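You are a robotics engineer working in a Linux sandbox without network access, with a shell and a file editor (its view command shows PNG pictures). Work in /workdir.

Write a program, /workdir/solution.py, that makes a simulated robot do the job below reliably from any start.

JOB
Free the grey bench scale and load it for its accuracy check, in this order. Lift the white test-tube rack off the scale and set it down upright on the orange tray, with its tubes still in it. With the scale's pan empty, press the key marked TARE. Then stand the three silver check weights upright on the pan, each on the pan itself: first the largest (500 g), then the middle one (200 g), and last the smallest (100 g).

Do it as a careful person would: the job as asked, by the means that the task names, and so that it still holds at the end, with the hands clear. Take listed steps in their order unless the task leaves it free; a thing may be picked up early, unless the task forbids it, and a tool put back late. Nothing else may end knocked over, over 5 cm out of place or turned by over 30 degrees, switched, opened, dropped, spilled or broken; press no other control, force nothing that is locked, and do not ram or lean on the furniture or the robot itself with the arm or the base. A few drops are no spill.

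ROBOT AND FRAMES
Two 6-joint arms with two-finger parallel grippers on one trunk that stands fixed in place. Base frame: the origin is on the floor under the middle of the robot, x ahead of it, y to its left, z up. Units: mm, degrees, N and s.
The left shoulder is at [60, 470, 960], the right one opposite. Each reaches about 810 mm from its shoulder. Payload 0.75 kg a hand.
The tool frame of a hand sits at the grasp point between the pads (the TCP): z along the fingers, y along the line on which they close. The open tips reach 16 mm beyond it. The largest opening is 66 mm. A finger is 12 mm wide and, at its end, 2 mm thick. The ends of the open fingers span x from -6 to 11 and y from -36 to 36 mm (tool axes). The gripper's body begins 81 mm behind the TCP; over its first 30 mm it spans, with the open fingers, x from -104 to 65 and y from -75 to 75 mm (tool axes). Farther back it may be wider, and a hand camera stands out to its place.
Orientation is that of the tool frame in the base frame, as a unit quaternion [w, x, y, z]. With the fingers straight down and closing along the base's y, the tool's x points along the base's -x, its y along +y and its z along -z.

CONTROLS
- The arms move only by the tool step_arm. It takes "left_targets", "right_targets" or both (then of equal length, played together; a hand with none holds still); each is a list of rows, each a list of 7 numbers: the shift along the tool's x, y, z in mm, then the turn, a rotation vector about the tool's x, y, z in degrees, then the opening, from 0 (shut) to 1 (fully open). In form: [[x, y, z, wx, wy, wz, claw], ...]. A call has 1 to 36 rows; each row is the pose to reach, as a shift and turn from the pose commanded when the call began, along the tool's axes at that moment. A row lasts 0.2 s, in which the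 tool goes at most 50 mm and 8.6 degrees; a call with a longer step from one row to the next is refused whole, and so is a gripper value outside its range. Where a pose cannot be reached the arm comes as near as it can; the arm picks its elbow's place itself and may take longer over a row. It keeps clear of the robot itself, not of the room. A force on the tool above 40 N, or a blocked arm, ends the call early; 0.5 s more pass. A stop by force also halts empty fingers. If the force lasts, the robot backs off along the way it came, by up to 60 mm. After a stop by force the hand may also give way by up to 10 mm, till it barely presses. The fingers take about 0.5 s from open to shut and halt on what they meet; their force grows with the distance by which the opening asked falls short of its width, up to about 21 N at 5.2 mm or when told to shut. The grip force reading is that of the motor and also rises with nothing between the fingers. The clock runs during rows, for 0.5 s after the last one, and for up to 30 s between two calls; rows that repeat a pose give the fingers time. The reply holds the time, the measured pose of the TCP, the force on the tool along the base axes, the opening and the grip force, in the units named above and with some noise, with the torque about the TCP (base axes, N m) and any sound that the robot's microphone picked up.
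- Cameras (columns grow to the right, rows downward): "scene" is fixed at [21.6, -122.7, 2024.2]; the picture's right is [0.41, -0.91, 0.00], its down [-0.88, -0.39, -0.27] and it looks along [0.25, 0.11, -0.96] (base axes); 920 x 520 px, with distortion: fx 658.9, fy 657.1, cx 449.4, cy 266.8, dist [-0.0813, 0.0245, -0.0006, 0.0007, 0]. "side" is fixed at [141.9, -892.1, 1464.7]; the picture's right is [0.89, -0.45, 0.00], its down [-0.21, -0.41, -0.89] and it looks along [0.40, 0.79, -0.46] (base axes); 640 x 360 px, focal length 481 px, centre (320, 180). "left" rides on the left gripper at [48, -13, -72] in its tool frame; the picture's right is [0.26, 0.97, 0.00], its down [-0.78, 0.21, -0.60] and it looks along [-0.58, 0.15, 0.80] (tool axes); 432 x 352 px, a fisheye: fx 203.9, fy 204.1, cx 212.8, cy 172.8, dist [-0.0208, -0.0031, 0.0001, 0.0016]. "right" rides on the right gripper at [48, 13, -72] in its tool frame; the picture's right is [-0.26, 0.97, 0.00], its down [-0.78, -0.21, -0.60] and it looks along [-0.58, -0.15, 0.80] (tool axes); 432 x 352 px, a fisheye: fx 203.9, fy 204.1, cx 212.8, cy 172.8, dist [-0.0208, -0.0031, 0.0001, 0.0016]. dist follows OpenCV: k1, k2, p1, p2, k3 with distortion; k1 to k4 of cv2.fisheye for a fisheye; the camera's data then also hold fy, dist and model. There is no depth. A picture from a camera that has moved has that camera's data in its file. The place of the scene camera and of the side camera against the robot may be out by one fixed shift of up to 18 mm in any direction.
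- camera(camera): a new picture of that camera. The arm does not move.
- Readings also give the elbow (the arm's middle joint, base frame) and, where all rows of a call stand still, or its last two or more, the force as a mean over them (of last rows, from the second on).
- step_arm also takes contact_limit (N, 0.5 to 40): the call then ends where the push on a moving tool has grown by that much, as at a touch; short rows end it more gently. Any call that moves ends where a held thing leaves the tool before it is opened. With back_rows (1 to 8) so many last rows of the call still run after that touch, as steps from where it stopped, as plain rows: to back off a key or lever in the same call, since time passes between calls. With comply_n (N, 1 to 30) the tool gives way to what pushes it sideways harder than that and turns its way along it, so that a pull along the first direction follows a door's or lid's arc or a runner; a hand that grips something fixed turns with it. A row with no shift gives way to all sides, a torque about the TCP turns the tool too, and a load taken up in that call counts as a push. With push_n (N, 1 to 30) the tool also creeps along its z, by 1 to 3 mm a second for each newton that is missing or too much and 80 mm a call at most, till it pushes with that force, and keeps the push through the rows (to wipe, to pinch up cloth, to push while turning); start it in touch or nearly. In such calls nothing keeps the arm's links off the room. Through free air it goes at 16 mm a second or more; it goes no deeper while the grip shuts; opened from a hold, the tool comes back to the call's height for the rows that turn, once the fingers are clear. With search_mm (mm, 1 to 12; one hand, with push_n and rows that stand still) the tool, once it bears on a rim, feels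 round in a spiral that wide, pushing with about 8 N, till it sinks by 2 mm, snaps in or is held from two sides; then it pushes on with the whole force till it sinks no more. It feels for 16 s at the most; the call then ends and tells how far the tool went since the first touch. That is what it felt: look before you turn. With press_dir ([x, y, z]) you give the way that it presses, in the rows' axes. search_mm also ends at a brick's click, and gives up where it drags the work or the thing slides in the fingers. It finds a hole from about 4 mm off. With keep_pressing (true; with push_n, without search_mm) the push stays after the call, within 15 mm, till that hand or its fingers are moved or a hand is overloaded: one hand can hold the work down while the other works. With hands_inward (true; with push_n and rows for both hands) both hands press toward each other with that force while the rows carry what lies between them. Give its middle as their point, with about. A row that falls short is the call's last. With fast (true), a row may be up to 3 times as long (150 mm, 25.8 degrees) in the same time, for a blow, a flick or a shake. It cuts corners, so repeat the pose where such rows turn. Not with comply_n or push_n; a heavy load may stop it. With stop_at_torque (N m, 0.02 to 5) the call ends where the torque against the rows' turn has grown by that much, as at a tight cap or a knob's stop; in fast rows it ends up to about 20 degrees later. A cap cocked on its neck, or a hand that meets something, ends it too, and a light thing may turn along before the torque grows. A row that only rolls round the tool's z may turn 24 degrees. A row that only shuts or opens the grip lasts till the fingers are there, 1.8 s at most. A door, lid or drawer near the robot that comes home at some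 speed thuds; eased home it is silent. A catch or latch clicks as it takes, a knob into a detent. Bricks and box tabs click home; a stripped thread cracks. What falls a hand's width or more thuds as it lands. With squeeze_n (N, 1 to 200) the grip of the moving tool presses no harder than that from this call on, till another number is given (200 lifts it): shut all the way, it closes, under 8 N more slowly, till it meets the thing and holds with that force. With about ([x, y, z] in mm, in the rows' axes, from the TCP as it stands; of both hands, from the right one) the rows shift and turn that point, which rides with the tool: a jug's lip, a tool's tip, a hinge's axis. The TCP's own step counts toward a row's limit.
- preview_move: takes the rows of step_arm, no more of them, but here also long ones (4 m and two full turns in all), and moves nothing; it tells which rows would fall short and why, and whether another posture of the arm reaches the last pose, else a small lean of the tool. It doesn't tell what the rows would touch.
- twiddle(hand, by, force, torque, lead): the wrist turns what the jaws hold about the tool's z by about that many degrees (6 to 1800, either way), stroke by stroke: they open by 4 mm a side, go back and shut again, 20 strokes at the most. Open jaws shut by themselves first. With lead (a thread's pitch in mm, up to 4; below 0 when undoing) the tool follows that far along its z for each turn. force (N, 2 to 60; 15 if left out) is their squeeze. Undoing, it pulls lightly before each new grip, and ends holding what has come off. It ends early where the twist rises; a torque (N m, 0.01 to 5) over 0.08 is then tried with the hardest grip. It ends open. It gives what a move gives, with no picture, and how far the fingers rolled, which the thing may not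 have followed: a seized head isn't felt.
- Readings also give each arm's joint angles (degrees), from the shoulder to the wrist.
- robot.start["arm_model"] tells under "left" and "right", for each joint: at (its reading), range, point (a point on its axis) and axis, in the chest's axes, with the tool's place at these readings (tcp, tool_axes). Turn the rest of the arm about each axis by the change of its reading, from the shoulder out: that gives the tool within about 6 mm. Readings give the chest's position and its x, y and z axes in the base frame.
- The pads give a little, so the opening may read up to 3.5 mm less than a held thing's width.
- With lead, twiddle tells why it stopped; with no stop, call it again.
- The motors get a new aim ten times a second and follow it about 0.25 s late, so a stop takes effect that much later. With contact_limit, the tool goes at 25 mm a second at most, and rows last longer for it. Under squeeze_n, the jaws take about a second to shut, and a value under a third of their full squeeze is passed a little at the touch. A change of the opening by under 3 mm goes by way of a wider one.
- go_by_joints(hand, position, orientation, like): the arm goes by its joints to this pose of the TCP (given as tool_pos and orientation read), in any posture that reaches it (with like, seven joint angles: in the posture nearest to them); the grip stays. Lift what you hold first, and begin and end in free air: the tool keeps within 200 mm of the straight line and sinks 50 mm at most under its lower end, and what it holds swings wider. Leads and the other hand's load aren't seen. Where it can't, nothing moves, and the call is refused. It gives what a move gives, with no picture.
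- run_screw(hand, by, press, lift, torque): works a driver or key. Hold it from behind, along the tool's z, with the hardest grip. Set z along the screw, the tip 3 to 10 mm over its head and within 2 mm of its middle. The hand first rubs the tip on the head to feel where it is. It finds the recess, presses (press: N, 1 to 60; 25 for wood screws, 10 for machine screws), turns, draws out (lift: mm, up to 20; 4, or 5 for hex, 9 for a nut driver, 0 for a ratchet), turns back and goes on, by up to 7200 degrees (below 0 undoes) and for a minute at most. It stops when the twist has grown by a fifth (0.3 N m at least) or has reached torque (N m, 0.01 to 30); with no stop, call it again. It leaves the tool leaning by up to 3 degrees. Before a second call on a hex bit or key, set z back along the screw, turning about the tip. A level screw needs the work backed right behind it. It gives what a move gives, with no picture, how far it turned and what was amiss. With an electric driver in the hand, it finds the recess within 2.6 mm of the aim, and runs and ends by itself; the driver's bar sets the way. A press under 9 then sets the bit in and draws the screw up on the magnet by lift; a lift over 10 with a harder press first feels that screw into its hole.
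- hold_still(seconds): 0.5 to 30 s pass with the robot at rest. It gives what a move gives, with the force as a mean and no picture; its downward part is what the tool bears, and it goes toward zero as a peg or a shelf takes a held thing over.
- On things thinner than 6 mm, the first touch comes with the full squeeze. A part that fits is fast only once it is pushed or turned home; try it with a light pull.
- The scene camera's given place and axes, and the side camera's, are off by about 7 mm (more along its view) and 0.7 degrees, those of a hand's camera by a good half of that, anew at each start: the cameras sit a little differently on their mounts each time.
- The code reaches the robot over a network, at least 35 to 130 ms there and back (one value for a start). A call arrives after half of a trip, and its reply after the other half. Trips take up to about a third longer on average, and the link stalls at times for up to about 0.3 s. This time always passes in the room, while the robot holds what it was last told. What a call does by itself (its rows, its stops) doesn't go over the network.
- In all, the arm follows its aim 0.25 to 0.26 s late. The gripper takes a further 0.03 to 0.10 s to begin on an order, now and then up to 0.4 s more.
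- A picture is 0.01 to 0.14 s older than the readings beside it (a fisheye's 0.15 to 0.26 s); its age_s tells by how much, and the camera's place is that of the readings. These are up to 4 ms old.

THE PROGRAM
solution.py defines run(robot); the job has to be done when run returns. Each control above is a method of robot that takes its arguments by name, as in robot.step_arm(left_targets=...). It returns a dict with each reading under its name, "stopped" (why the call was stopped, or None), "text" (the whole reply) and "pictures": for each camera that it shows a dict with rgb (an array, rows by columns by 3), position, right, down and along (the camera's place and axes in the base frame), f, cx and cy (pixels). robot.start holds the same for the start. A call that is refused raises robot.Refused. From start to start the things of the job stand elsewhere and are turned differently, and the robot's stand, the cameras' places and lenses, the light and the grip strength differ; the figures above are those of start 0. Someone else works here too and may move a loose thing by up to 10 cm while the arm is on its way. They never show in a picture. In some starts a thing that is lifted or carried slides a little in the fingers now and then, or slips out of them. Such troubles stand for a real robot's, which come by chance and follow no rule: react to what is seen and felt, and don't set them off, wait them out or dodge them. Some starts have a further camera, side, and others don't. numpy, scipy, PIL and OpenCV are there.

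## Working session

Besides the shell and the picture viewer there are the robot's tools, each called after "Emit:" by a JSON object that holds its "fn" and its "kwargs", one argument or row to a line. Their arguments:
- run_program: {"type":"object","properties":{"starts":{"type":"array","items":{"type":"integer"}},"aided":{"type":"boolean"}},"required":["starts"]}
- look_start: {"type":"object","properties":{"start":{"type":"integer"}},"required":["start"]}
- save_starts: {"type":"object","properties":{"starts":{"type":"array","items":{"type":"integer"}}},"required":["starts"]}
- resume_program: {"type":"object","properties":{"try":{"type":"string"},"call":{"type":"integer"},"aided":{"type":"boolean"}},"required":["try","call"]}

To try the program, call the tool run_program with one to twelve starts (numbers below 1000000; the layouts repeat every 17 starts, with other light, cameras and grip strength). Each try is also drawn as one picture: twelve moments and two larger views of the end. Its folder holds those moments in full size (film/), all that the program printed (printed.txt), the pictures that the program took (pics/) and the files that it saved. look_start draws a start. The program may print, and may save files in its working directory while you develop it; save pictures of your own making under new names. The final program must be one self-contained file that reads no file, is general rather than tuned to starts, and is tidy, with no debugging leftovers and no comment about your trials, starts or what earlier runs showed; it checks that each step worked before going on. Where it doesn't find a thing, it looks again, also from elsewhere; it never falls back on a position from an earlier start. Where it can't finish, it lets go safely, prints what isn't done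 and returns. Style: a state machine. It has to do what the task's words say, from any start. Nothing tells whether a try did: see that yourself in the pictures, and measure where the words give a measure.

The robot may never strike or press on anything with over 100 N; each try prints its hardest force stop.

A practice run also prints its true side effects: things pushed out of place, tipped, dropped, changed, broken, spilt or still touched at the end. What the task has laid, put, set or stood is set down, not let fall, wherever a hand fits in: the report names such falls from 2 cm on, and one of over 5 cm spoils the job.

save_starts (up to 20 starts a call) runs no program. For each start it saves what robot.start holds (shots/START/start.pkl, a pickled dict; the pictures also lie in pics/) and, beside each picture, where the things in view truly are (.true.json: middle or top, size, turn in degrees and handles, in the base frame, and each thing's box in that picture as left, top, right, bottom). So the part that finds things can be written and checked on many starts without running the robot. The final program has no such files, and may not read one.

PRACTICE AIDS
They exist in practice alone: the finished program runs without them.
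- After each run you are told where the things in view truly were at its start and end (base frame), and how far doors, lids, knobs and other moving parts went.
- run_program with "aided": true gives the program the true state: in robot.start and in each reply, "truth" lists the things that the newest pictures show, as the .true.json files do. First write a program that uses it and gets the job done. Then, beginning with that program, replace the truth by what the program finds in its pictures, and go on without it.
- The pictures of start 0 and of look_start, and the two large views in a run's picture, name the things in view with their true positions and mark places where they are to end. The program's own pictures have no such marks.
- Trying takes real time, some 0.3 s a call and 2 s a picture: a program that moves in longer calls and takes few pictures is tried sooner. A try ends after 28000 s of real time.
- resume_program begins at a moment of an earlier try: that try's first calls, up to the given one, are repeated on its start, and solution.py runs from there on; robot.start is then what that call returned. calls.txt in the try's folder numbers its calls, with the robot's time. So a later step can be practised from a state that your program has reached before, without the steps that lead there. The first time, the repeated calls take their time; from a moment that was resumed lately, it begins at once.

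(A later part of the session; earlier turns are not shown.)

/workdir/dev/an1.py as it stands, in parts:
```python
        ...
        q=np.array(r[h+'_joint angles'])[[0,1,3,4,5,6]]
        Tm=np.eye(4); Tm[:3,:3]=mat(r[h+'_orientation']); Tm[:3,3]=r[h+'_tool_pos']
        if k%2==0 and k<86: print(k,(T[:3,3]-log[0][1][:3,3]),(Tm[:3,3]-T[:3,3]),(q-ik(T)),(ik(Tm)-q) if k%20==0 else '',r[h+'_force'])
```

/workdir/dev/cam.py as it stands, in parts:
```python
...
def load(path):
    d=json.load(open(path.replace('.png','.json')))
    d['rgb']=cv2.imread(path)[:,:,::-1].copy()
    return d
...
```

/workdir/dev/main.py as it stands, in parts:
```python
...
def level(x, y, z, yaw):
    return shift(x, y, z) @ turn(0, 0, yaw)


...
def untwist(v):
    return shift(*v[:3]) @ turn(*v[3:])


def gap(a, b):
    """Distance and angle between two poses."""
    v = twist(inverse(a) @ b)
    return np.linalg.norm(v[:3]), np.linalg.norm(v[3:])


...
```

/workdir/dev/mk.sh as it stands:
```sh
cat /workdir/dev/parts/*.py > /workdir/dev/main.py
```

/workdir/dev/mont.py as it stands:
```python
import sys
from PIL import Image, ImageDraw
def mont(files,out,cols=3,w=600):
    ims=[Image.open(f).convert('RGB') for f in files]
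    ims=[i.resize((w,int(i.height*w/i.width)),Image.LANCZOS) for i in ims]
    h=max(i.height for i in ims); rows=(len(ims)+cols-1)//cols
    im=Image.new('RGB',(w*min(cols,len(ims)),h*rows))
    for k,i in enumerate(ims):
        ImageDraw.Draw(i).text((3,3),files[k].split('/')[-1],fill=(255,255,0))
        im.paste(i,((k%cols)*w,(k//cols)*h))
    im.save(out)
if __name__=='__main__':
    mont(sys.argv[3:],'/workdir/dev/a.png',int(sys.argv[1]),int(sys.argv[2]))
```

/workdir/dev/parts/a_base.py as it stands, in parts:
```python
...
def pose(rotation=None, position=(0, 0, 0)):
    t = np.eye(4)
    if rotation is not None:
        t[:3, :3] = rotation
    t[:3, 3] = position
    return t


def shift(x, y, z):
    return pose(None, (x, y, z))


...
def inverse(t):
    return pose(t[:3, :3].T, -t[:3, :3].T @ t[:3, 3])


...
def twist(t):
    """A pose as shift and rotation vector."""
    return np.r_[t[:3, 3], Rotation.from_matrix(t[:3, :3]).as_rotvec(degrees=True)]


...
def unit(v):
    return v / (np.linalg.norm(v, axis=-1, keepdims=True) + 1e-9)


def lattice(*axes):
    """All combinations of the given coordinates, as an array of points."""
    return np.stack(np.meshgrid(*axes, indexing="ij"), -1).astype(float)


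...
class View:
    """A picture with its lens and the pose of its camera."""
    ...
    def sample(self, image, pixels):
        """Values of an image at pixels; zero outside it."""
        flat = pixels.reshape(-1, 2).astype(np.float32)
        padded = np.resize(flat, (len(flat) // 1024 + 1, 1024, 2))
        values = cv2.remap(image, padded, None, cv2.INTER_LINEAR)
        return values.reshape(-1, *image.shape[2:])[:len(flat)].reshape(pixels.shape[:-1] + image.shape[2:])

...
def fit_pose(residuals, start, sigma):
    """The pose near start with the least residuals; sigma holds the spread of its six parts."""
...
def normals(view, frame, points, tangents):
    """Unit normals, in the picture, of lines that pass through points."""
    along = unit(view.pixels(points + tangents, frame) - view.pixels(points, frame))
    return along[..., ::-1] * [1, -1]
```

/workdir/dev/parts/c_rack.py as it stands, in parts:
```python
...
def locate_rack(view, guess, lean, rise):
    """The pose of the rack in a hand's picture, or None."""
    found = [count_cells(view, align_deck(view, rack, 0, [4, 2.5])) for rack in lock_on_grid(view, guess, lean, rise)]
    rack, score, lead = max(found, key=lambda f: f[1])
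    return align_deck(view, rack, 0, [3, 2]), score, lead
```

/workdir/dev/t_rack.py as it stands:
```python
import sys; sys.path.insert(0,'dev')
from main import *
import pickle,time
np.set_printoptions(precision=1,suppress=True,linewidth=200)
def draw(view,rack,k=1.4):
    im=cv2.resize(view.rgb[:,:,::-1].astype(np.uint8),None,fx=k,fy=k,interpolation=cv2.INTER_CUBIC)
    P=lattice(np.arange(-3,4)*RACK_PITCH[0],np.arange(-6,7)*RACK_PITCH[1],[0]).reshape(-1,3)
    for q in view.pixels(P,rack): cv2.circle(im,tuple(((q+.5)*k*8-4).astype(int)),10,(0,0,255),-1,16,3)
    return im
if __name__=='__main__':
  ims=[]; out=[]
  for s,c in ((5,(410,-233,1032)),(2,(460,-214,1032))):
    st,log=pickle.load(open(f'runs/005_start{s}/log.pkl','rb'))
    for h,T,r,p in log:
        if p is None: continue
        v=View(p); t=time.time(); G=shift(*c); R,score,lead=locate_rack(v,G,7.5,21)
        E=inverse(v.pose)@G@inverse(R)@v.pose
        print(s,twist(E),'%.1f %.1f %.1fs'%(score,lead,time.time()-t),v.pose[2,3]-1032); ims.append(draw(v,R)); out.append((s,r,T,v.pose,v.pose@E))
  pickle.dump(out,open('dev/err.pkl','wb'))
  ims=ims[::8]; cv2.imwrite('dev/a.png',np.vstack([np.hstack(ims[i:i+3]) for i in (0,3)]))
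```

View /workdir/dev/a.png

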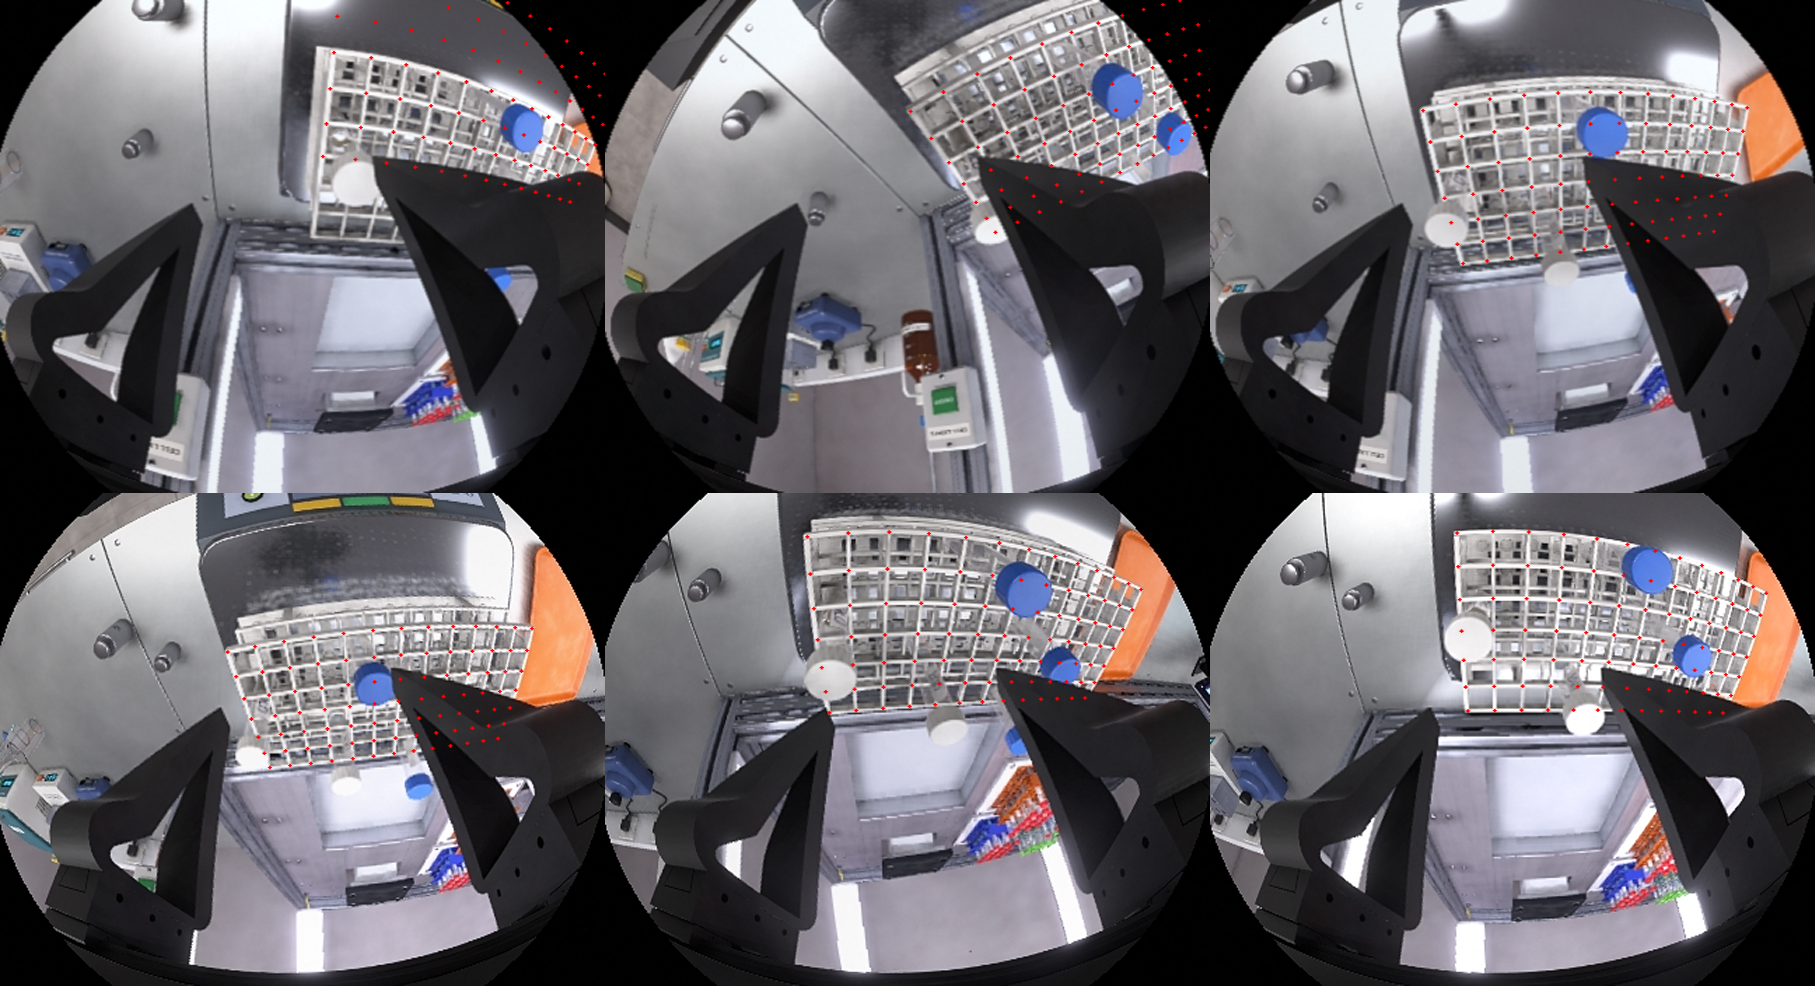

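```bash
cd /workdir; cat > dev/parts/b_fingers.py <<'E'


# ---------------------------------------------------------------- the fingers in a hand's picture

FULL_OPENING = 66.0
TIP = np.array([3.9, 0.0, 15.5])  # between the finger ends, in the tool frame


def finger_section(behind, opening):
    """Corners of the finger on the +y side, so far behind its end: inner back, inner front, outer front, outer back."""
    back, front = -0.75 - 0.347 * behind, 8.66 + 0.208 * behind
    inner, outer = opening / 2 + 0.091 * behind, opening / 2 + 1.5 + 0.411 * behind
    z = TIP[2] - behind
    return np.array([[back, inner, z], [front, inner, z], [front, outer, z], [back, outer, z]])


def mask_fingers(view, tool, opening):
    """Marks what the fingers hide as out of view."""
    sections = np.array([finger_section(behind, opening) for behind in (0, 15, 30, 42, 55, 70, 85)])
    sections[4:, 1:3, 0] += 9  # the knuckle
    hidden = np.zeros(view.grey.shape, np.uint8)
    for side in (1, -1):
        pixels = view.pixels(sections * [1, side, 1], tool).astype(np.int32)
        for k in range(len(pixels) - 1):
            cv2.fillConvexPoly(hidden, cv2.convexHull(pixels[k:k + 2].reshape(-1, 2)), 1)
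    view.clear[cv2.dilate(hidden, np.ones((5, 5), np.uint8)) > 0] = 0


def finger_outline(opening):
    """Points on the outline of both fingers as the hand's camera sees it, and the lines' directions."""
    root, end, far = (finger_section(behind, opening) for behind in (0, 2, 40))
    edges = [(end[0], far[0], 10), (end[2], far[2] * 0.7 + end[2] * 0.3, 8),
             (root[0] + [2, 0, 0], root[1] - [3, 0, 0], 5)]
    points = np.concatenate([np.linspace(a, b, n) for a, b, n in edges])
    tangents = np.concatenate([np.tile(unit(b - a), (n, 1)) for a, b, n in edges])
    return np.r_[points, points * [1, -1, 1]], np.r_[tangents, tangents * [1, -1, 1]]


def calibrate_mount(picture, stated, opening):
    """The camera's pose in the tool frame, found from the fingers' outline, and the share of it that was seen."""
    view = View(picture, stated)
    root = ndimage.gaussian_filter(np.sqrt(view.grey), 0.7)
    points, tangents = finger_outline(opening)
    cores = np.c_[np.full(len(points), 2.5), np.sign(points[:, 1]) * (opening / 2 + 5), np.full(len(points), -8)]
    normal = normals(view, np.eye(4), points, tangents)
    normal *= np.sign(((view.pixels(points) - view.pixels(cores)) * normal).sum(1))[:, None]

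    def edge(pixels):
        rise = view.sample(root, pixels + 0.8 * normal) - view.sample(root, pixels - 0.8 * normal)
        return rise * (view.sample(root, pixels - 2.5 * normal) < 11)

    steps = lattice(*[np.arange(-12, 12.1)] * 3).reshape(-1, 3)
    scores = np.clip(edge(view.pixels(points + steps[:, None])), -1, 2).mean(1) - 0.0005 * (steps ** 2).sum(1)
    tool = shift(*steps[scores.argmax()])
    for reach in (3, 2):
        tries = view.pixels(points, tool) + np.arange(-reach, reach + 0.1, 0.2)[:, None, None] * normal
        rise = edge(tries)
        found, weight = tries[rise.argmax(0), np.arange(len(points))], np.clip(rise.max(0) / 2, 0, 1) ** 2
        tool = fit_pose(lambda t: ((view.pixels(points, t) - found) * normal).sum(1) * weight / 0.3,
                        tool, [4, 4, 4, 0.2, 0.2, 0.2])
    return inverse(tool) @ stated, np.mean(edge(view.pixels(points, tool)) > 1)
E
cat > dev/parts/d_arm.py <<'E'


# ---------------------------------------------------------------- the arms
# Joints: waist, shoulder, elbow, forearm roll, wrist pitch, hand roll, all counted as on the right arm.

UPPER_ARM = np.array([60.0, 0.0, 300.0])
FOREARM = 300.0
HAND_LENGTH = 200.0
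JOINT_RANGE = np.array([[-175, 175], [-104, 70], [2, 178], [-175, 175], [-105, 126], [-175, 175]])
JOINT_FRICTION = np.array([0.2, 0.9, 0.55, 0.15, 0.25, 0.2])  # how far a moving joint trails its command
JOINT_SAG = np.array([0.0, 1.0, 0.3, 0.0, 0.0, 0.0])


def about(axis, angles):
    """Rotation matrices about a coordinate axis, for an array of angles."""
    c, s = np.cos(np.radians(angles)), np.sin(np.radians(angles))
    i, j = (axis + 1) % 3, (axis + 2) % 3
    r = np.zeros(np.shape(angles) + (3, 3))
    r[..., axis, axis], r[..., i, i], r[..., j, j], r[..., j, i], r[..., i, j] = 1, c, c, s, -s
    return r


def forward(shoulder, q):
    """Tool poses, elbows and wrists for an array of joint angles."""
    upper = about(2, q[..., 0]) @ about(1, q[..., 1])
    fore = upper @ about(1, q[..., 2])
    elbow = shoulder + upper @ UPPER_ARM
    wrist = elbow + FOREARM * fore[..., 2]
    tool = np.tile(np.eye(4), q.shape[:-1] + (1, 1))
    tool[..., :3, :3] = fore @ about(2, q[..., 3]) @ about(1, q[..., 4]) @ about(2, q[..., 5])
    tool[..., :3, 3] = wrist + HAND_LENGTH * tool[..., :3, 2]
    return tool, elbow, wrist


def backward(shoulder, tool):
    """Joint angles, with the elbow up and the wrist bent forward, for an array of tool poses; NaN out of reach."""
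    wrist = tool[..., :3, 3] - HAND_LENGTH * tool[..., :3, 2] - shoulder
    out, span, upper = np.hypot(wrist[..., 0], wrist[..., 1]), np.linalg.norm(wrist, axis=-1), np.linalg.norm(UPPER_ARM)
    slope = np.arctan2(out, wrist[..., 2])
    with np.errstate(invalid="ignore"):
        lift = slope - np.arccos((upper ** 2 + span ** 2 - FOREARM ** 2) / (2 * upper * span))
        drop = slope + np.arccos((FOREARM ** 2 + span ** 2 - upper ** 2) / (2 * FOREARM * span))
    waist, lift = np.arctan2(wrist[..., 1], wrist[..., 0]), lift - np.arctan2(UPPER_ARM[0], UPPER_ARM[2])
    m = np.swapaxes(about(2, np.degrees(waist)) @ about(1, np.degrees(drop)), -1, -2) @ tool[..., :3, :3]
    return np.degrees(np.stack([waist, lift, drop - lift, np.arctan2(m[..., 1, 2], m[..., 0, 2]),
                                np.arccos(np.clip(m[..., 2, 2], -1, 1)), np.arctan2(m[..., 2, 1], -m[..., 2, 0])], -1))


def reading_pose(reply, name):
    w, x, y, z = reply[name + "_orientation"]
    return pose(Rotation.from_quat([x, y, z, w]).as_matrix(), reply[name + "_tool_pos"])
E
sh dev/mk.sh; cat > dev/t_cal.py <<'E'
import sys; sys.path.insert(0,'dev')
from t_rack import *
def stated(st,h): return inverse(reading_pose(st,h))@View(st['pictures'][h]).pose
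if __name__=='__main__':
  ims=[]
  log=pickle.load(open('runs/003_start12/log.pkl','rb')); st=pickle.load(open('shots/12/start.pkl','rb'))
  for h,r,p in sorted(log[:6],key=lambda l:l[0]):
    M,ql=calibrate_mount(p,stated(st,h),r[h+'_grip_width']); print(h,r[h+'_grip_width'],M[:3,3],round(ql,2))
    v=View(p,M); mask_fingers(v,np.eye(4),r[h+'_grip_width']); im=v.rgb[:,:,::-1].copy(); im[v.clear==0,2]+=80; ims.append(np.clip(im,0,255).astype(np.uint8))
  cv2.imwrite('dev/a.png',np.hstack(ims[::2]+ims[3:4]))
  Q=[]
  for s in range(34):
    st=pickle.load(open(f'shots/{s}/start.pkl','rb'))
    for h in ('left','right'): Q.append(round(float(calibrate_mount(st['pictures'][h],stated(st,h),66)[1]),2))
  print(sorted(Q))
  for s,c in ((5,(410,-233,1032)),(2,(460,-214,1032))):
    st,log=pickle.load(open(f'runs/005_start{s}/log.pkl','rb')); out=[]; Ms=[]
    for h,T,r,p in log:
        if p is None: continue
        M,ql=calibrate_mount(p,stated(st,h),66); Ms.append(np.r_[M[:3,3],ql*100])
        if len(Ms)==1: M0=calibrate_mount(st['pictures'][h],stated(st,h),66)[0]
        Tr=reading_pose(r,h); v=View(p,Tr@M0); mask_fingers(v,Tr,66); G=shift(*c); R,score,lead=locate_rack(v,G,7.5,21)
        out.append((backward(np.array([60,-470,960]),Tr),Tr,G@inverse(R)@Tr,score,lead,backward(np.array([60,-470,960]),T)))
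    print(s,M0[:3,3],np.mean(Ms,0),np.std(Ms,0),np.min(Ms,0)[3])
    print(np.array([o[3:5] for o in out]).T)
    E=np.array([twist(inverse(o[1])@o[2]) for o in out]); print('tool-frame err',np.median(E,0),E.std(0))
    sh=np.array([60,-470,960.])
    def res(x): return np.concatenate([twist(inverse(forward(sh,o[0]+x[:6])[0])@shift(*x[6:9])@o[2])/[1,1,1,.3,.3,.3] for o in out]+[x[:6]/10,x[6:]/.5])
    f=least_squares(res,np.zeros(9),loss='soft_l1'); print('joint offsets',f.x); r=(f.fun[:-9].reshape(-1,6)*[1,1,1,.3,.3,.3]); print(r.std(0).round(2)); 
    D=np.array([backward(sh,o[2])-o[0] for o in out]); print(D.std(0).round(2).tolist()); print(np.c_[D,np.array([o[0]-o[5] for o in out])][:12])
E
python3 dev/t_cal.py
```

```text
left 65.7 [ 50.2 -16.2 -76.1] 0.98
left 39.9 [ 49.9 -16.2 -76.5] 0.98
left 19.9 [ 49.4 -15.2 -75.8] 0.93
right 66.0 [ 47.8  10.  -66.1] 0.96
right 40.1 [ 47.5  10.1 -66.2] 0.98
right 20.0 [ 46.8   9.9 -65.2] 0.96
[0.8, 0.83, 0.83, 0.85, 0.89, 0.89, 0.89, 0.89, 0.91, 0.91, 0.91, 0.91, 0.91, 0.93, 0.93, 0.93, 0.93, 0.93, 0.96, 0.96, 0.96, 0.96, 0.96, 0.96, 0.96, 0.96, 0.96, 0.98, 0.98, 0.98, 0.98, 0.98, 0.98, 0.98, 0.98, 0.98, 0.98, 0.98, 0.98, 0.98, 0.98, 0.98, 0.98, 1.0, 1.0, 1.0, 1.0, 1.0, 1.0, 1.0, 1.0, 1.0, 1.0, 1.0, 1.0, 1.0, 1.0, 1.0, 1.0, 1.0, 1.0, 1.0, 1.0, 1.0, 1.0, 1.0, 1.0, 1.0]
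5 [ 44.5  17.3 -73.4] [ 44.5  17.4 -73.5  96.7] [0.2 0.2 0.3 3.5] 86.95652173913044
[[20.1 53.5 56.1 29.3 34.6 37.1 38.1 23.9 24.  43.2 55.3 41.  49.4 50.9 40.9 34.8 50.3 29.1 34.8 21.  46.7 26.7]
 [ 3.2  4.3  5.3  4.2  3.   5.2  5.2  0.4  2.2  4.2  5.4  5.6  5.1  3.4  1.5  3.9  6.8  1.   0.4  3.2  4.8  4.7]]
tool-frame err [-0.2 -0.8 -0.1  1.  -0.9 -1.1] [1.4 1.1 0.6 0.4 0.4 0.3]
joint offsets [ 0.7 -0.3  0.4 -1.4 -0.4 -0.5 -0.1 -0.   0.1]
[1.2 1.1 0.7 0.2 0.3 0.3]
[0.28, 0.35, 0.42, 0.28, 0.43, 0.49]
[[ 1.4 -0.5  0.5 -2.  -0.5  0.4  0.1  0.5  1.  -0.  -0.1  0.2]
 [ 0.4 -0.3  0.4 -1.5 -0.3 -1.  -0.2  0.2  0.7 -0.1  0.3 -0.5]
 [ 0.6  0.   0.  -1.2  0.1 -0.5  0.3  0.1  1.   0.   0.2  0.4]
 [ 0.6 -0.4  0.7 -1.1 -1.1 -0.2  0.   1.7  0.   0.2 -0.4  0.2]
 [ 0.7 -0.4  0.7 -1.3 -0.5 -0.5  0.2 -0.   1.   0.1  0.1 -0.4]
 [ 0.3  0.  -0.1 -1.3 -0.1 -1.3 -0.2  1.8 -0.2  0.1  0.3 -0.1]
 [ 0.7 -0.4  0.8 -1.6 -0.7 -0.6 -0.2 -0.   1.   0.5 -0.3 -0.2]
 [ 0.8  0.   0.1 -1.5 -0.1 -0.2  0.5  1.9 -0.2 -0.3  0.5  0.6]
 [ 0.2  0.3  0.1 -1.  -0.6 -1.  -0.2  1.4 -0.2  0.  -0.  -0.3]
 [ 0.5 -0.4  0.4 -1.2 -0.1 -0.3 -0.1 -0.   0.9  0.2  0.3  0.2]
 [ 0.8 -0.6  0.9 -1.5 -0.7 -0.4 -0.4 -0.   1.1  0.3 -0.4  0. ]
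 [ 0.6 -0.3  0.3 -1.3 -0.5 -0.8  0.3  1.5 -0.  -0.3  0.1  0.3]]
2 [ 54.9  10.5 -77.9] [ 55.2  10.3 -78.   96.5] [0.1 0.2 0.2 3.6] 86.95652173913044
[[61.8 38.  56.2 33.4 54.6 75.8 62.6 63.1 67.5 45.1 65.4 56.2 46.1 48.8 48.1 56.6 64.2 44.7 54.1 52.1 55.9 28.1]
 [ 4.6  2.4  7.   3.8  5.6  7.9  7.   6.3  8.1  3.8  6.8  4.4  5.2  2.7  1.   3.8  5.6  4.1  6.   4.   4.4  2.7]]
tool-frame err [ 2.2  1.4 -0.6 -4.7  0.6 -0.6] [4.4 1.  1.6 0.3 1.  0.8]
joint offsets [-2.  -1.2  1.4  5.  -1.5 -1.9  0.   0.6  0.3]
[4.8 0.5 0.9 0.2 0.2 0.3]
[0.36, 0.9, 1.1, 0.25, 0.36, 0.5]
[[-1.9 -1.4  1.8  4.7 -1.6 -1.9  0.1  0.1  1.2 -0.2 -0.5 -0.6]
 [-2.6 -0.7  0.8  5.8 -1.1 -2.3  0.1  1.9 -0.3 -0.   0.5  0.7]
 [-2.1 -1.7  2.1  5.  -2.  -1.7 -0.3  0.1  0.8  0.  -0.1 -0.4]
 [-2.  -1.1  1.4  4.8 -1.4 -1.6  0.1  0.1  0.8  0.3 -0.2 -0.3]
 [-2.  -1.4  2.   4.9 -1.8 -1.5 -0.1  2.2  0.3 -0.1 -0.2  0.1]
 [-2.  -1.2  1.4  5.  -1.3 -1.7 -0.2  1.9 -0.3 -0.   0.5 -0.1]
 [-2.1 -1.2  1.5  4.9 -1.4 -2.  -0.3  1.8  0.5 -0.1 -0.1 -0.4]
 [-1.8 -2.   2.7  4.7 -2.3 -1.7 -0.2  0.   0.9  0.3 -0.4 -0.3]
 [-1.9 -1.5  1.7  4.8 -1.5 -1.2  0.3  0.   0.9 -0.3  0.   0.4]
 [-1.8 -1.3  1.7  4.7 -1.6 -1.9  0.3  0.2  0.9 -0.3 -0.2 -0. ]
 [-2.1 -1.1  1.2  5.  -1.2 -1.5 -0.2  1.8  0.1 -0.3  0.2  0.3]
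 [-2.  -1.9  2.6  5.  -2.3 -1.8 -0.   0.3  0.8  0.1 -0.3 -0.1]]
```

View /workdir/dev/a.png

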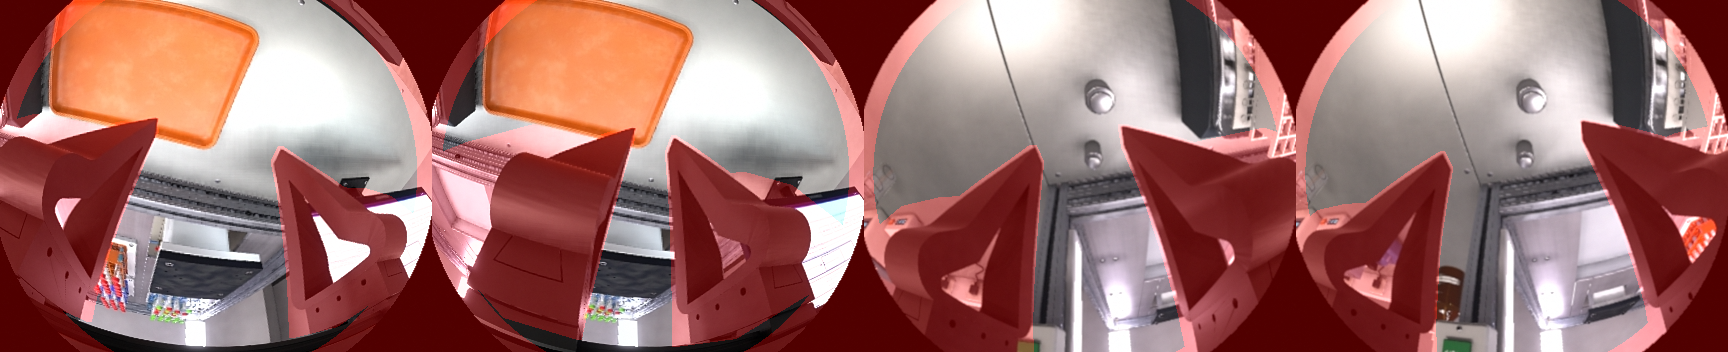

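```bash
cd /workdir
cat > dev/parts/e_hand.py <<'E'


class Trouble(Exception):
    """A step did not work."""


class Hand:
    """One arm with its gripper and camera. All poses are true ones: the readings corrected by what was seen."""

    def __init__(self, robot, name):
        self.robot, self.name = robot, name
        start = robot.start
        self.shoulder = np.add(start["chest position"], start["arm_model"][name]["point"][1])
        self.bias = np.zeros(6)  # true joint angles less their readings
        self.sightings = []
        self.claw = 1.0
        self.read(start)
        self.aim = self.joints.copy()
        self.sag = JOINT_SAG.copy()
        self.stated_mount = inverse(reading_pose(start, name)) @ View(start["pictures"][name]).pose
        self.mount, self.mount_quality = calibrate_mount(start["pictures"][name], self.stated_mount, self.width)

    def read(self, reply):
        mirror = np.array([-1, 1, 1, -1, 1, -1]) if self.name == "left" else 1
        coarse = np.delete(reply[self.name + "_joint angles"], 2) * mirror
        fine = backward(self.shoulder, reading_pose(reply, self.name))
        self.joints = fine if np.abs(fine - coarse).max() < 2 else coarse
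        self.width = reply[self.name + "_grip_width"]
        self.squeeze = reply[self.name + "_finger_force"]

    @property
    def tool(self):
        return forward(self.shoulder, self.joints + self.bias)[0]

    def solve(self, tool):
        """The joint readings at which the tool is at a pose."""
        return backward(self.shoulder, tool) - self.bias

    def send(self, aims, claws, **options):
        """Plays joint aims as rows; tells whether they ran to their end."""
        for first in range(0, len(aims), 36):
            chunk = np.array(aims[first:first + 36])
            steps = inverse(forward(self.shoulder, self.aim)[0]) @ forward(self.shoulder, chunk)[0]
            rows = [[*map(float, twist(step)), float(claw)] for step, claw in zip(steps, claws[first:])]
            reply = self.robot.step_arm(**{self.name + "_targets": rows}, **options)
            self.read(reply)
            self.aim, self.claw = chunk[-1], rows[-1][6]
            if reply["stopped"]:
                print(f"{self.name} hand stopped: {reply['stopped']}")
                self.aim = self.joints - self.sag
                return False
        return True

    def follow(self, path, speed, claw=None):
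        """Moves along joint readings at so many mm a second, leading each joint by its friction and sag."""
        path = np.vstack([self.joints, path])
        if np.isnan(path).any():
            raise Trouble(f"the {self.name} hand cannot reach that far")
        trail = self.joints - self.aim
        self.sag = np.clip(self.sag, trail - 1.3 * JOINT_FRICTION, trail + 1.3 * JOINT_FRICTION)
        low, high = np.minimum(trail, self.sag - JOINT_FRICTION), np.maximum(trail, self.sag + JOINT_FRICTION)
        tools = forward(self.shoulder, path)[0]
        lengths = [max(d, 6.5 * a) + 1e-6 for d, a in map(gap, tools, tools[1:])]
        way = np.r_[0, np.cumsum(lengths)]
        count = int(np.ceil(way[-1] * 1.5 / (0.2 * speed)))
        phase = np.arange(1, count + 1) / count
        eased = way[-1] * phase ** 2 * (3 - 2 * phase)
        aims, last = [], self.joints
        for q in np.stack([np.interp(eased, way, column) for column in path.T], 1):
            trail = np.clip(trail - 1.2 * (q - last), low, high)
            aims.append(q - trail)
            last = q
        claws = np.linspace(self.claw, self.claw if claw is None else claw, count + 1)[1:]
        return self.send(aims + aims[-1:], [*claws, claws[-1]])

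    def line(self, goal):
        """Joint readings along the straight way to a pose."""
        here = self.tool
        step = twist(inverse(here) @ goal)
        count = int(max(np.linalg.norm(step[:3]) / 10, np.linalg.norm(step[3:]) / 3)) + 1
        return self.solve(np.array([here @ untwist(step * k / count) for k in range(1, count + 1)]))

    def move(self, goal, speed=120):
        if not self.follow(self.line(goal), speed):
            raise Trouble(f"the {self.name} hand met something")

    def settle(self, goal, tolerance=1.0, speed=60):
        """Moves to a pose and corrects what the soft joints leave over."""
        for _ in range(6):
            self.move(goal, speed)
            distance, angle = gap(self.tool, goal)
            if distance < tolerance and angle < tolerance:
                break

    def grip(self, opening, rows=3, **options):
        """Opens or shuts the fingers to so many mm."""
        claws = np.linspace(self.claw, opening / FULL_OPENING, rows + 1)[1:]
        self.send([self.aim] * (rows + 1), [*claws, claws[-1]], **options)

    def look(self, empty=True):
        picture = self.robot.camera(camera=self.name)["pictures"][self.name]
        if empty and self.mount_quality < 0.9 and self.width > 35:
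            mount, quality = calibrate_mount(picture, self.stated_mount, self.width)
            if quality > self.mount_quality:
                self.mount, self.mount_quality = mount, quality
        view = View(picture, self.tool @ self.mount)
        mask_fingers(view, self.tool, self.width)
        return view

    def learn(self, seen, height, yaw):
        """Corrects the joint readings from a level thing of known height and yaw, seen at a pose just now.

        Gives the thing's pose as it appears after the correction."""
        relative = inverse(self.tool) @ seen
        self.sightings = self.sightings[-5:] + [(self.joints, relative, height, yaw)]

        def misfit(bias):
            errors = [bias / [1.5, 1.5, 2, 4, 3, 3]]
            for age, (joints, thing, z, heading) in enumerate(reversed(self.sightings)):
                tool = forward(self.shoulder, joints + bias)[0]
                error = twist(inverse(level(0, 0, z, heading)) @ tool @ thing)
                errors.append(error[2:] / [1.0, 0.3, 0.3, 1.0] / (1 + age))
            moved = forward(self.shoulder, self.joints + bias)[0] - forward(self.shoulder, self.joints)[0]
            return np.concatenate(errors + [moved[:2, 3] / 3])

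        self.bias = least_squares(misfit, self.bias).x
        return self.tool @ relative
E
sh dev/mk.sh
cat > solution.py <<'E'
import sys; sys.path.insert(0,'/workdir/dev')
from main import *
import pickle
np.set_printoptions(precision=1,suppress=True,linewidth=200)
DOWN=pose(np.diag([-1.,1,-1]))
def run(robot):
    th={t['name']:t for t in robot.start['truth']}
    c=np.array(th['test-tube rack']['centre']); rack=shift(c[0],c[1],1032)
    h=Hand(robot,'right')
    G=shift(-10.4,-99.5,0)@DOWN@shift(*-TIP)
    def see(lean,rise,learn=True):
        nonlocal rack
        v=h.look(); R,score,lead=locate_rack(v,rack,lean,rise)
        if learn: R=h.learn(R,1032,0)
        print('seen',twist(R),round(score),round(lead,1),'rel',twist(inverse(R@G)@h.tool),'w',h.width,h.squeeze); rack=R
    h.move(rack@shift(-20,10,85)@G); see(7.5,24); print(h.bias)
    h.grip(54)
    h.settle(rack@shift(0,0,70)@G); see(3,9)
    h.settle(rack@shift(0,0,30)@G); see(3,9)
    h.settle(rack@shift(0,0,6)@G); see(1.5,6)
    h.settle(rack@shift(0,0,-4)@G,speed=30); see(1.5,6)
    h.move(rack@shift(0,0,-13)@G,speed=30); see(1.5,6)
    h.grip(0,4); see(3,6,False); robot.camera(camera='side')
    G0=h.tool
    for z in (8,25):
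        h.settle(shift(0,0,z)@G0,speed=40); see(9,15,False)
    robot.camera(camera='side')
    robot.hold_still(seconds=10); see(3,6,False)
    h.move(shift(-60,100,25)@G0,speed=150); h.move(shift(0,0,25)@G0,speed=150); see(3,6,False)
    h.settle(G0,speed=40); see(9,15,False)
    h.grip(54); see(3,6,False)
    h.move(shift(0,0,70)@G0,speed=60); see(3,9,False)
E
```

```text
(no output)
```

Emit:
{"fn": "run_program", "kwargs": {
  "starts": [5],
  "aided": true
}}

```text
start 5: the program ran to its end; ended at 46 s after 37 calls; force stops 0; side effects: none; picture: runs/006_start5/film.png
truly, at the start (base frame, mm): test-tube rack middle [410.0, -233.0, 997.0], turned 180.0 degrees; orange tray middle [365.0, 227.0, 859.0], turned -148.0 degrees; tare key middle [200.0, -302.0, 902.0], slid to -0.0 (shut 0.0, open 2.0); large check weight middle [290.0, -524.0, 884.0], turned 30.0 degrees; scale pan top [380.0, -233.0, 961.0], turned -90.0 degrees; middle check weight middle [462.0, -574.0, 875.0], turned 119.0 degrees; small check weight middle [372.0, -16.0, 870.0], turned 40.0 degrees; tube cap middle [358.0, -263.0, 1079.0], turned -133.0 degrees; tube cap middle [400.0, -342.0, 1079.0], turned -135.0 degrees; empty tube middle [358.0, -263.0, 1024.0], turned -133.0 degrees; tube cap middle [400.0, -223.0, 1079.0], turned 152.0 degrees; waste tube middle [400.0, -342.0, 1024.0], turned -135.0 degrees; tube cap middle [441.0, -283.0, 1079.0], turned 134.0 degrees; empty tube middle [400.0, -223.0, 1024.0], turned 152.0 degrees; balance tube middle [441.0, -283.0, 1024.0], turned 134.0 degrees; tube cap middle [462.0, -223.0, 1079.0], turned 130.0 degrees
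truly, at the end (base frame, mm): test-tube rack middle [410.0, -233.0, 997.0], turned 180.0 degrees; orange tray middle [365.0, 227.0, 859.0], turned -148.0 degrees; tare key middle [200.0, -302.0, 902.0], slid to -0.0 (shut 0.0, open 2.0); large check weight middle [290.0, -524.0, 884.0], turned 30.0 degrees; scale pan top [380.0, -233.0, 961.0], turned -90.0 degrees; middle check weight middle [462.0, -574.0, 875.0], turned 119.0 degrees; small check weight middle [372.0, -16.0, 870.0], turned 40.0 degrees; tube cap middle [400.0, -343.0, 1079.0], turned -134.0 degrees; tube cap middle [441.0, -283.0, 1079.0], turned 134.0 degrees; tube cap middle [359.0, -263.0, 1079.0], turned -131.0 degrees; waste tube middle [400.0, -343.0, 1024.0], turned -134.0 degrees; balance tube middle [441.0, -284.0, 1024.0], turned 134.0 degrees; tube cap middle [400.0, -222.0, 1079.0], turned 143.0 degrees; empty tube middle [359.0, -262.0, 1024.0], turned -131.0 degrees; tube cap middle [462.0, -224.0, 1079.0], turned 129.0 degrees; empty tube middle [400.0, -222.0, 1024.0], turned 143.0 degrees
truly, parts that move: tare key slides from 0 (shut) to 2 (open) mm: -0 at the start, -0 to -0 on the way, -0 at the end
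seen [ 411.4 -232.2 1032.     0.     0.    -0.1] 47 4.4 rel [ 20.9  10.3 -88.9   0.7  -1.3  -1.3] w 66.0 0.1
[ 0.6 -0.3  0.4 -1.3 -0.6 -0.6]
seen [ 410.9 -232.8 1031.9    0.    -0.    -0.1] 40 5.2 rel [ -1.4   0.3 -70.8   0.1  -0.    0.1] w 54.0 0.0
seen [ 410.  -232.6 1032.1   -0.    -0.    -0.1] 29 3.4 rel [ -1.4   0.5 -29.6  -0.4   0.2  -0.1] w 54.0 0.0
seen [ 409.1 -232.8 1032.     0.1   -0.3   -0. ] 25 3.0 rel [-0.4  0.  -7.4  0.4  0.6 -0.1] w 54.0 0.2
seen [ 408.9 -233.1 1032.2    0.1   -0.1    0.1] 18 1.8 rel [ 0.1  0.5  4.4 -0.1 -0.6  0.3] w 54.0 0.2
seen [ 409.  -233.4 1032.3    0.3   -0.1    0. ] 21 1.8 rel [ 0.1  0.2  9.7  0.2 -0.3 -0.2] w 54.0 0.2
seen [ 408.8 -232.9 1031.7   -0.3    0.2   -0.1] 18 1.7 rel [-0.2 -0.2 10.1 -0.5 -0.5 -0.3] w 42.7 20.4
seen [ 408.8 -233.2 1039.6   -0.5   -0.2    0.1] 19 2.2 rel [-0.1 -0.3 10.2 -0.7 -0.1 -0.2] w 42.7 21.2
seen [ 409.3 -233.  1056.    -0.9   -0.    -0.2] 17 0.9 rel [-0.1 -0.3 10.2 -0.9 -0.3 -0.3] w 42.7 20.9
seen [ 409.4 -233.1 1055.8   -1.2    0.2   -0.3] 18 1.6 rel [-0.1 -0.3 10.5 -1.2 -0.5 -0.4] w 42.7 20.9
seen [ 410.4 -231.9 1057.6   -0.8    0.2   -0.5] 16 0.8 rel [-0.1 -0.2 10.3 -1.  -0.4 -0.3] w 42.7 20.8
seen [ 406.3 -217.6 1062.8   15.3   -3.3    0.8] 10 0.8 rel [ -0.6 -18.2   8.9  15.    2.7   0.6] w 42.7 21.2
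seen [ 409.2 -233.3 1031.8   -0.3    0.     0.1] 18 0.8 rel [ 0.4  0.2 10.1 -0.7 -0.7 -0.2] w 53.5 0.0
seen [ 409.7 -233.9 1031.2   -0.7    0.5   -0.4] 38 4.1 rel [  1.5   1.2 -61.1  -1.   -1.1  -0.1] w 53.5 0.1
```

```bash
cd /workdir/runs/006_start5/pics; ls *.png | tr '\n' ' '; R=($(ls *right.png)); S=($(ls *side.png)); python3 - <<E
from PIL import Image
Image.open('${S[2]}').crop((230,20,530,265)).save('/workdir/dev/b.png')
E
python3 /workdir/dev/mont.py 3 600 ${R[4]} ${R[9]} /workdir/dev/b.png
```

```text
000_left.png 000_right.png 000_scene.png 000_side.png 002_right.png 007_right.png 009_right.png 011_right.png 015_right.png 017_right.png 019_right.png 020_side.png 024_right.png 026_right.png 027_side.png 030_right.png 033_right.png 038_right.png 040_right.png 043_right.png 
```

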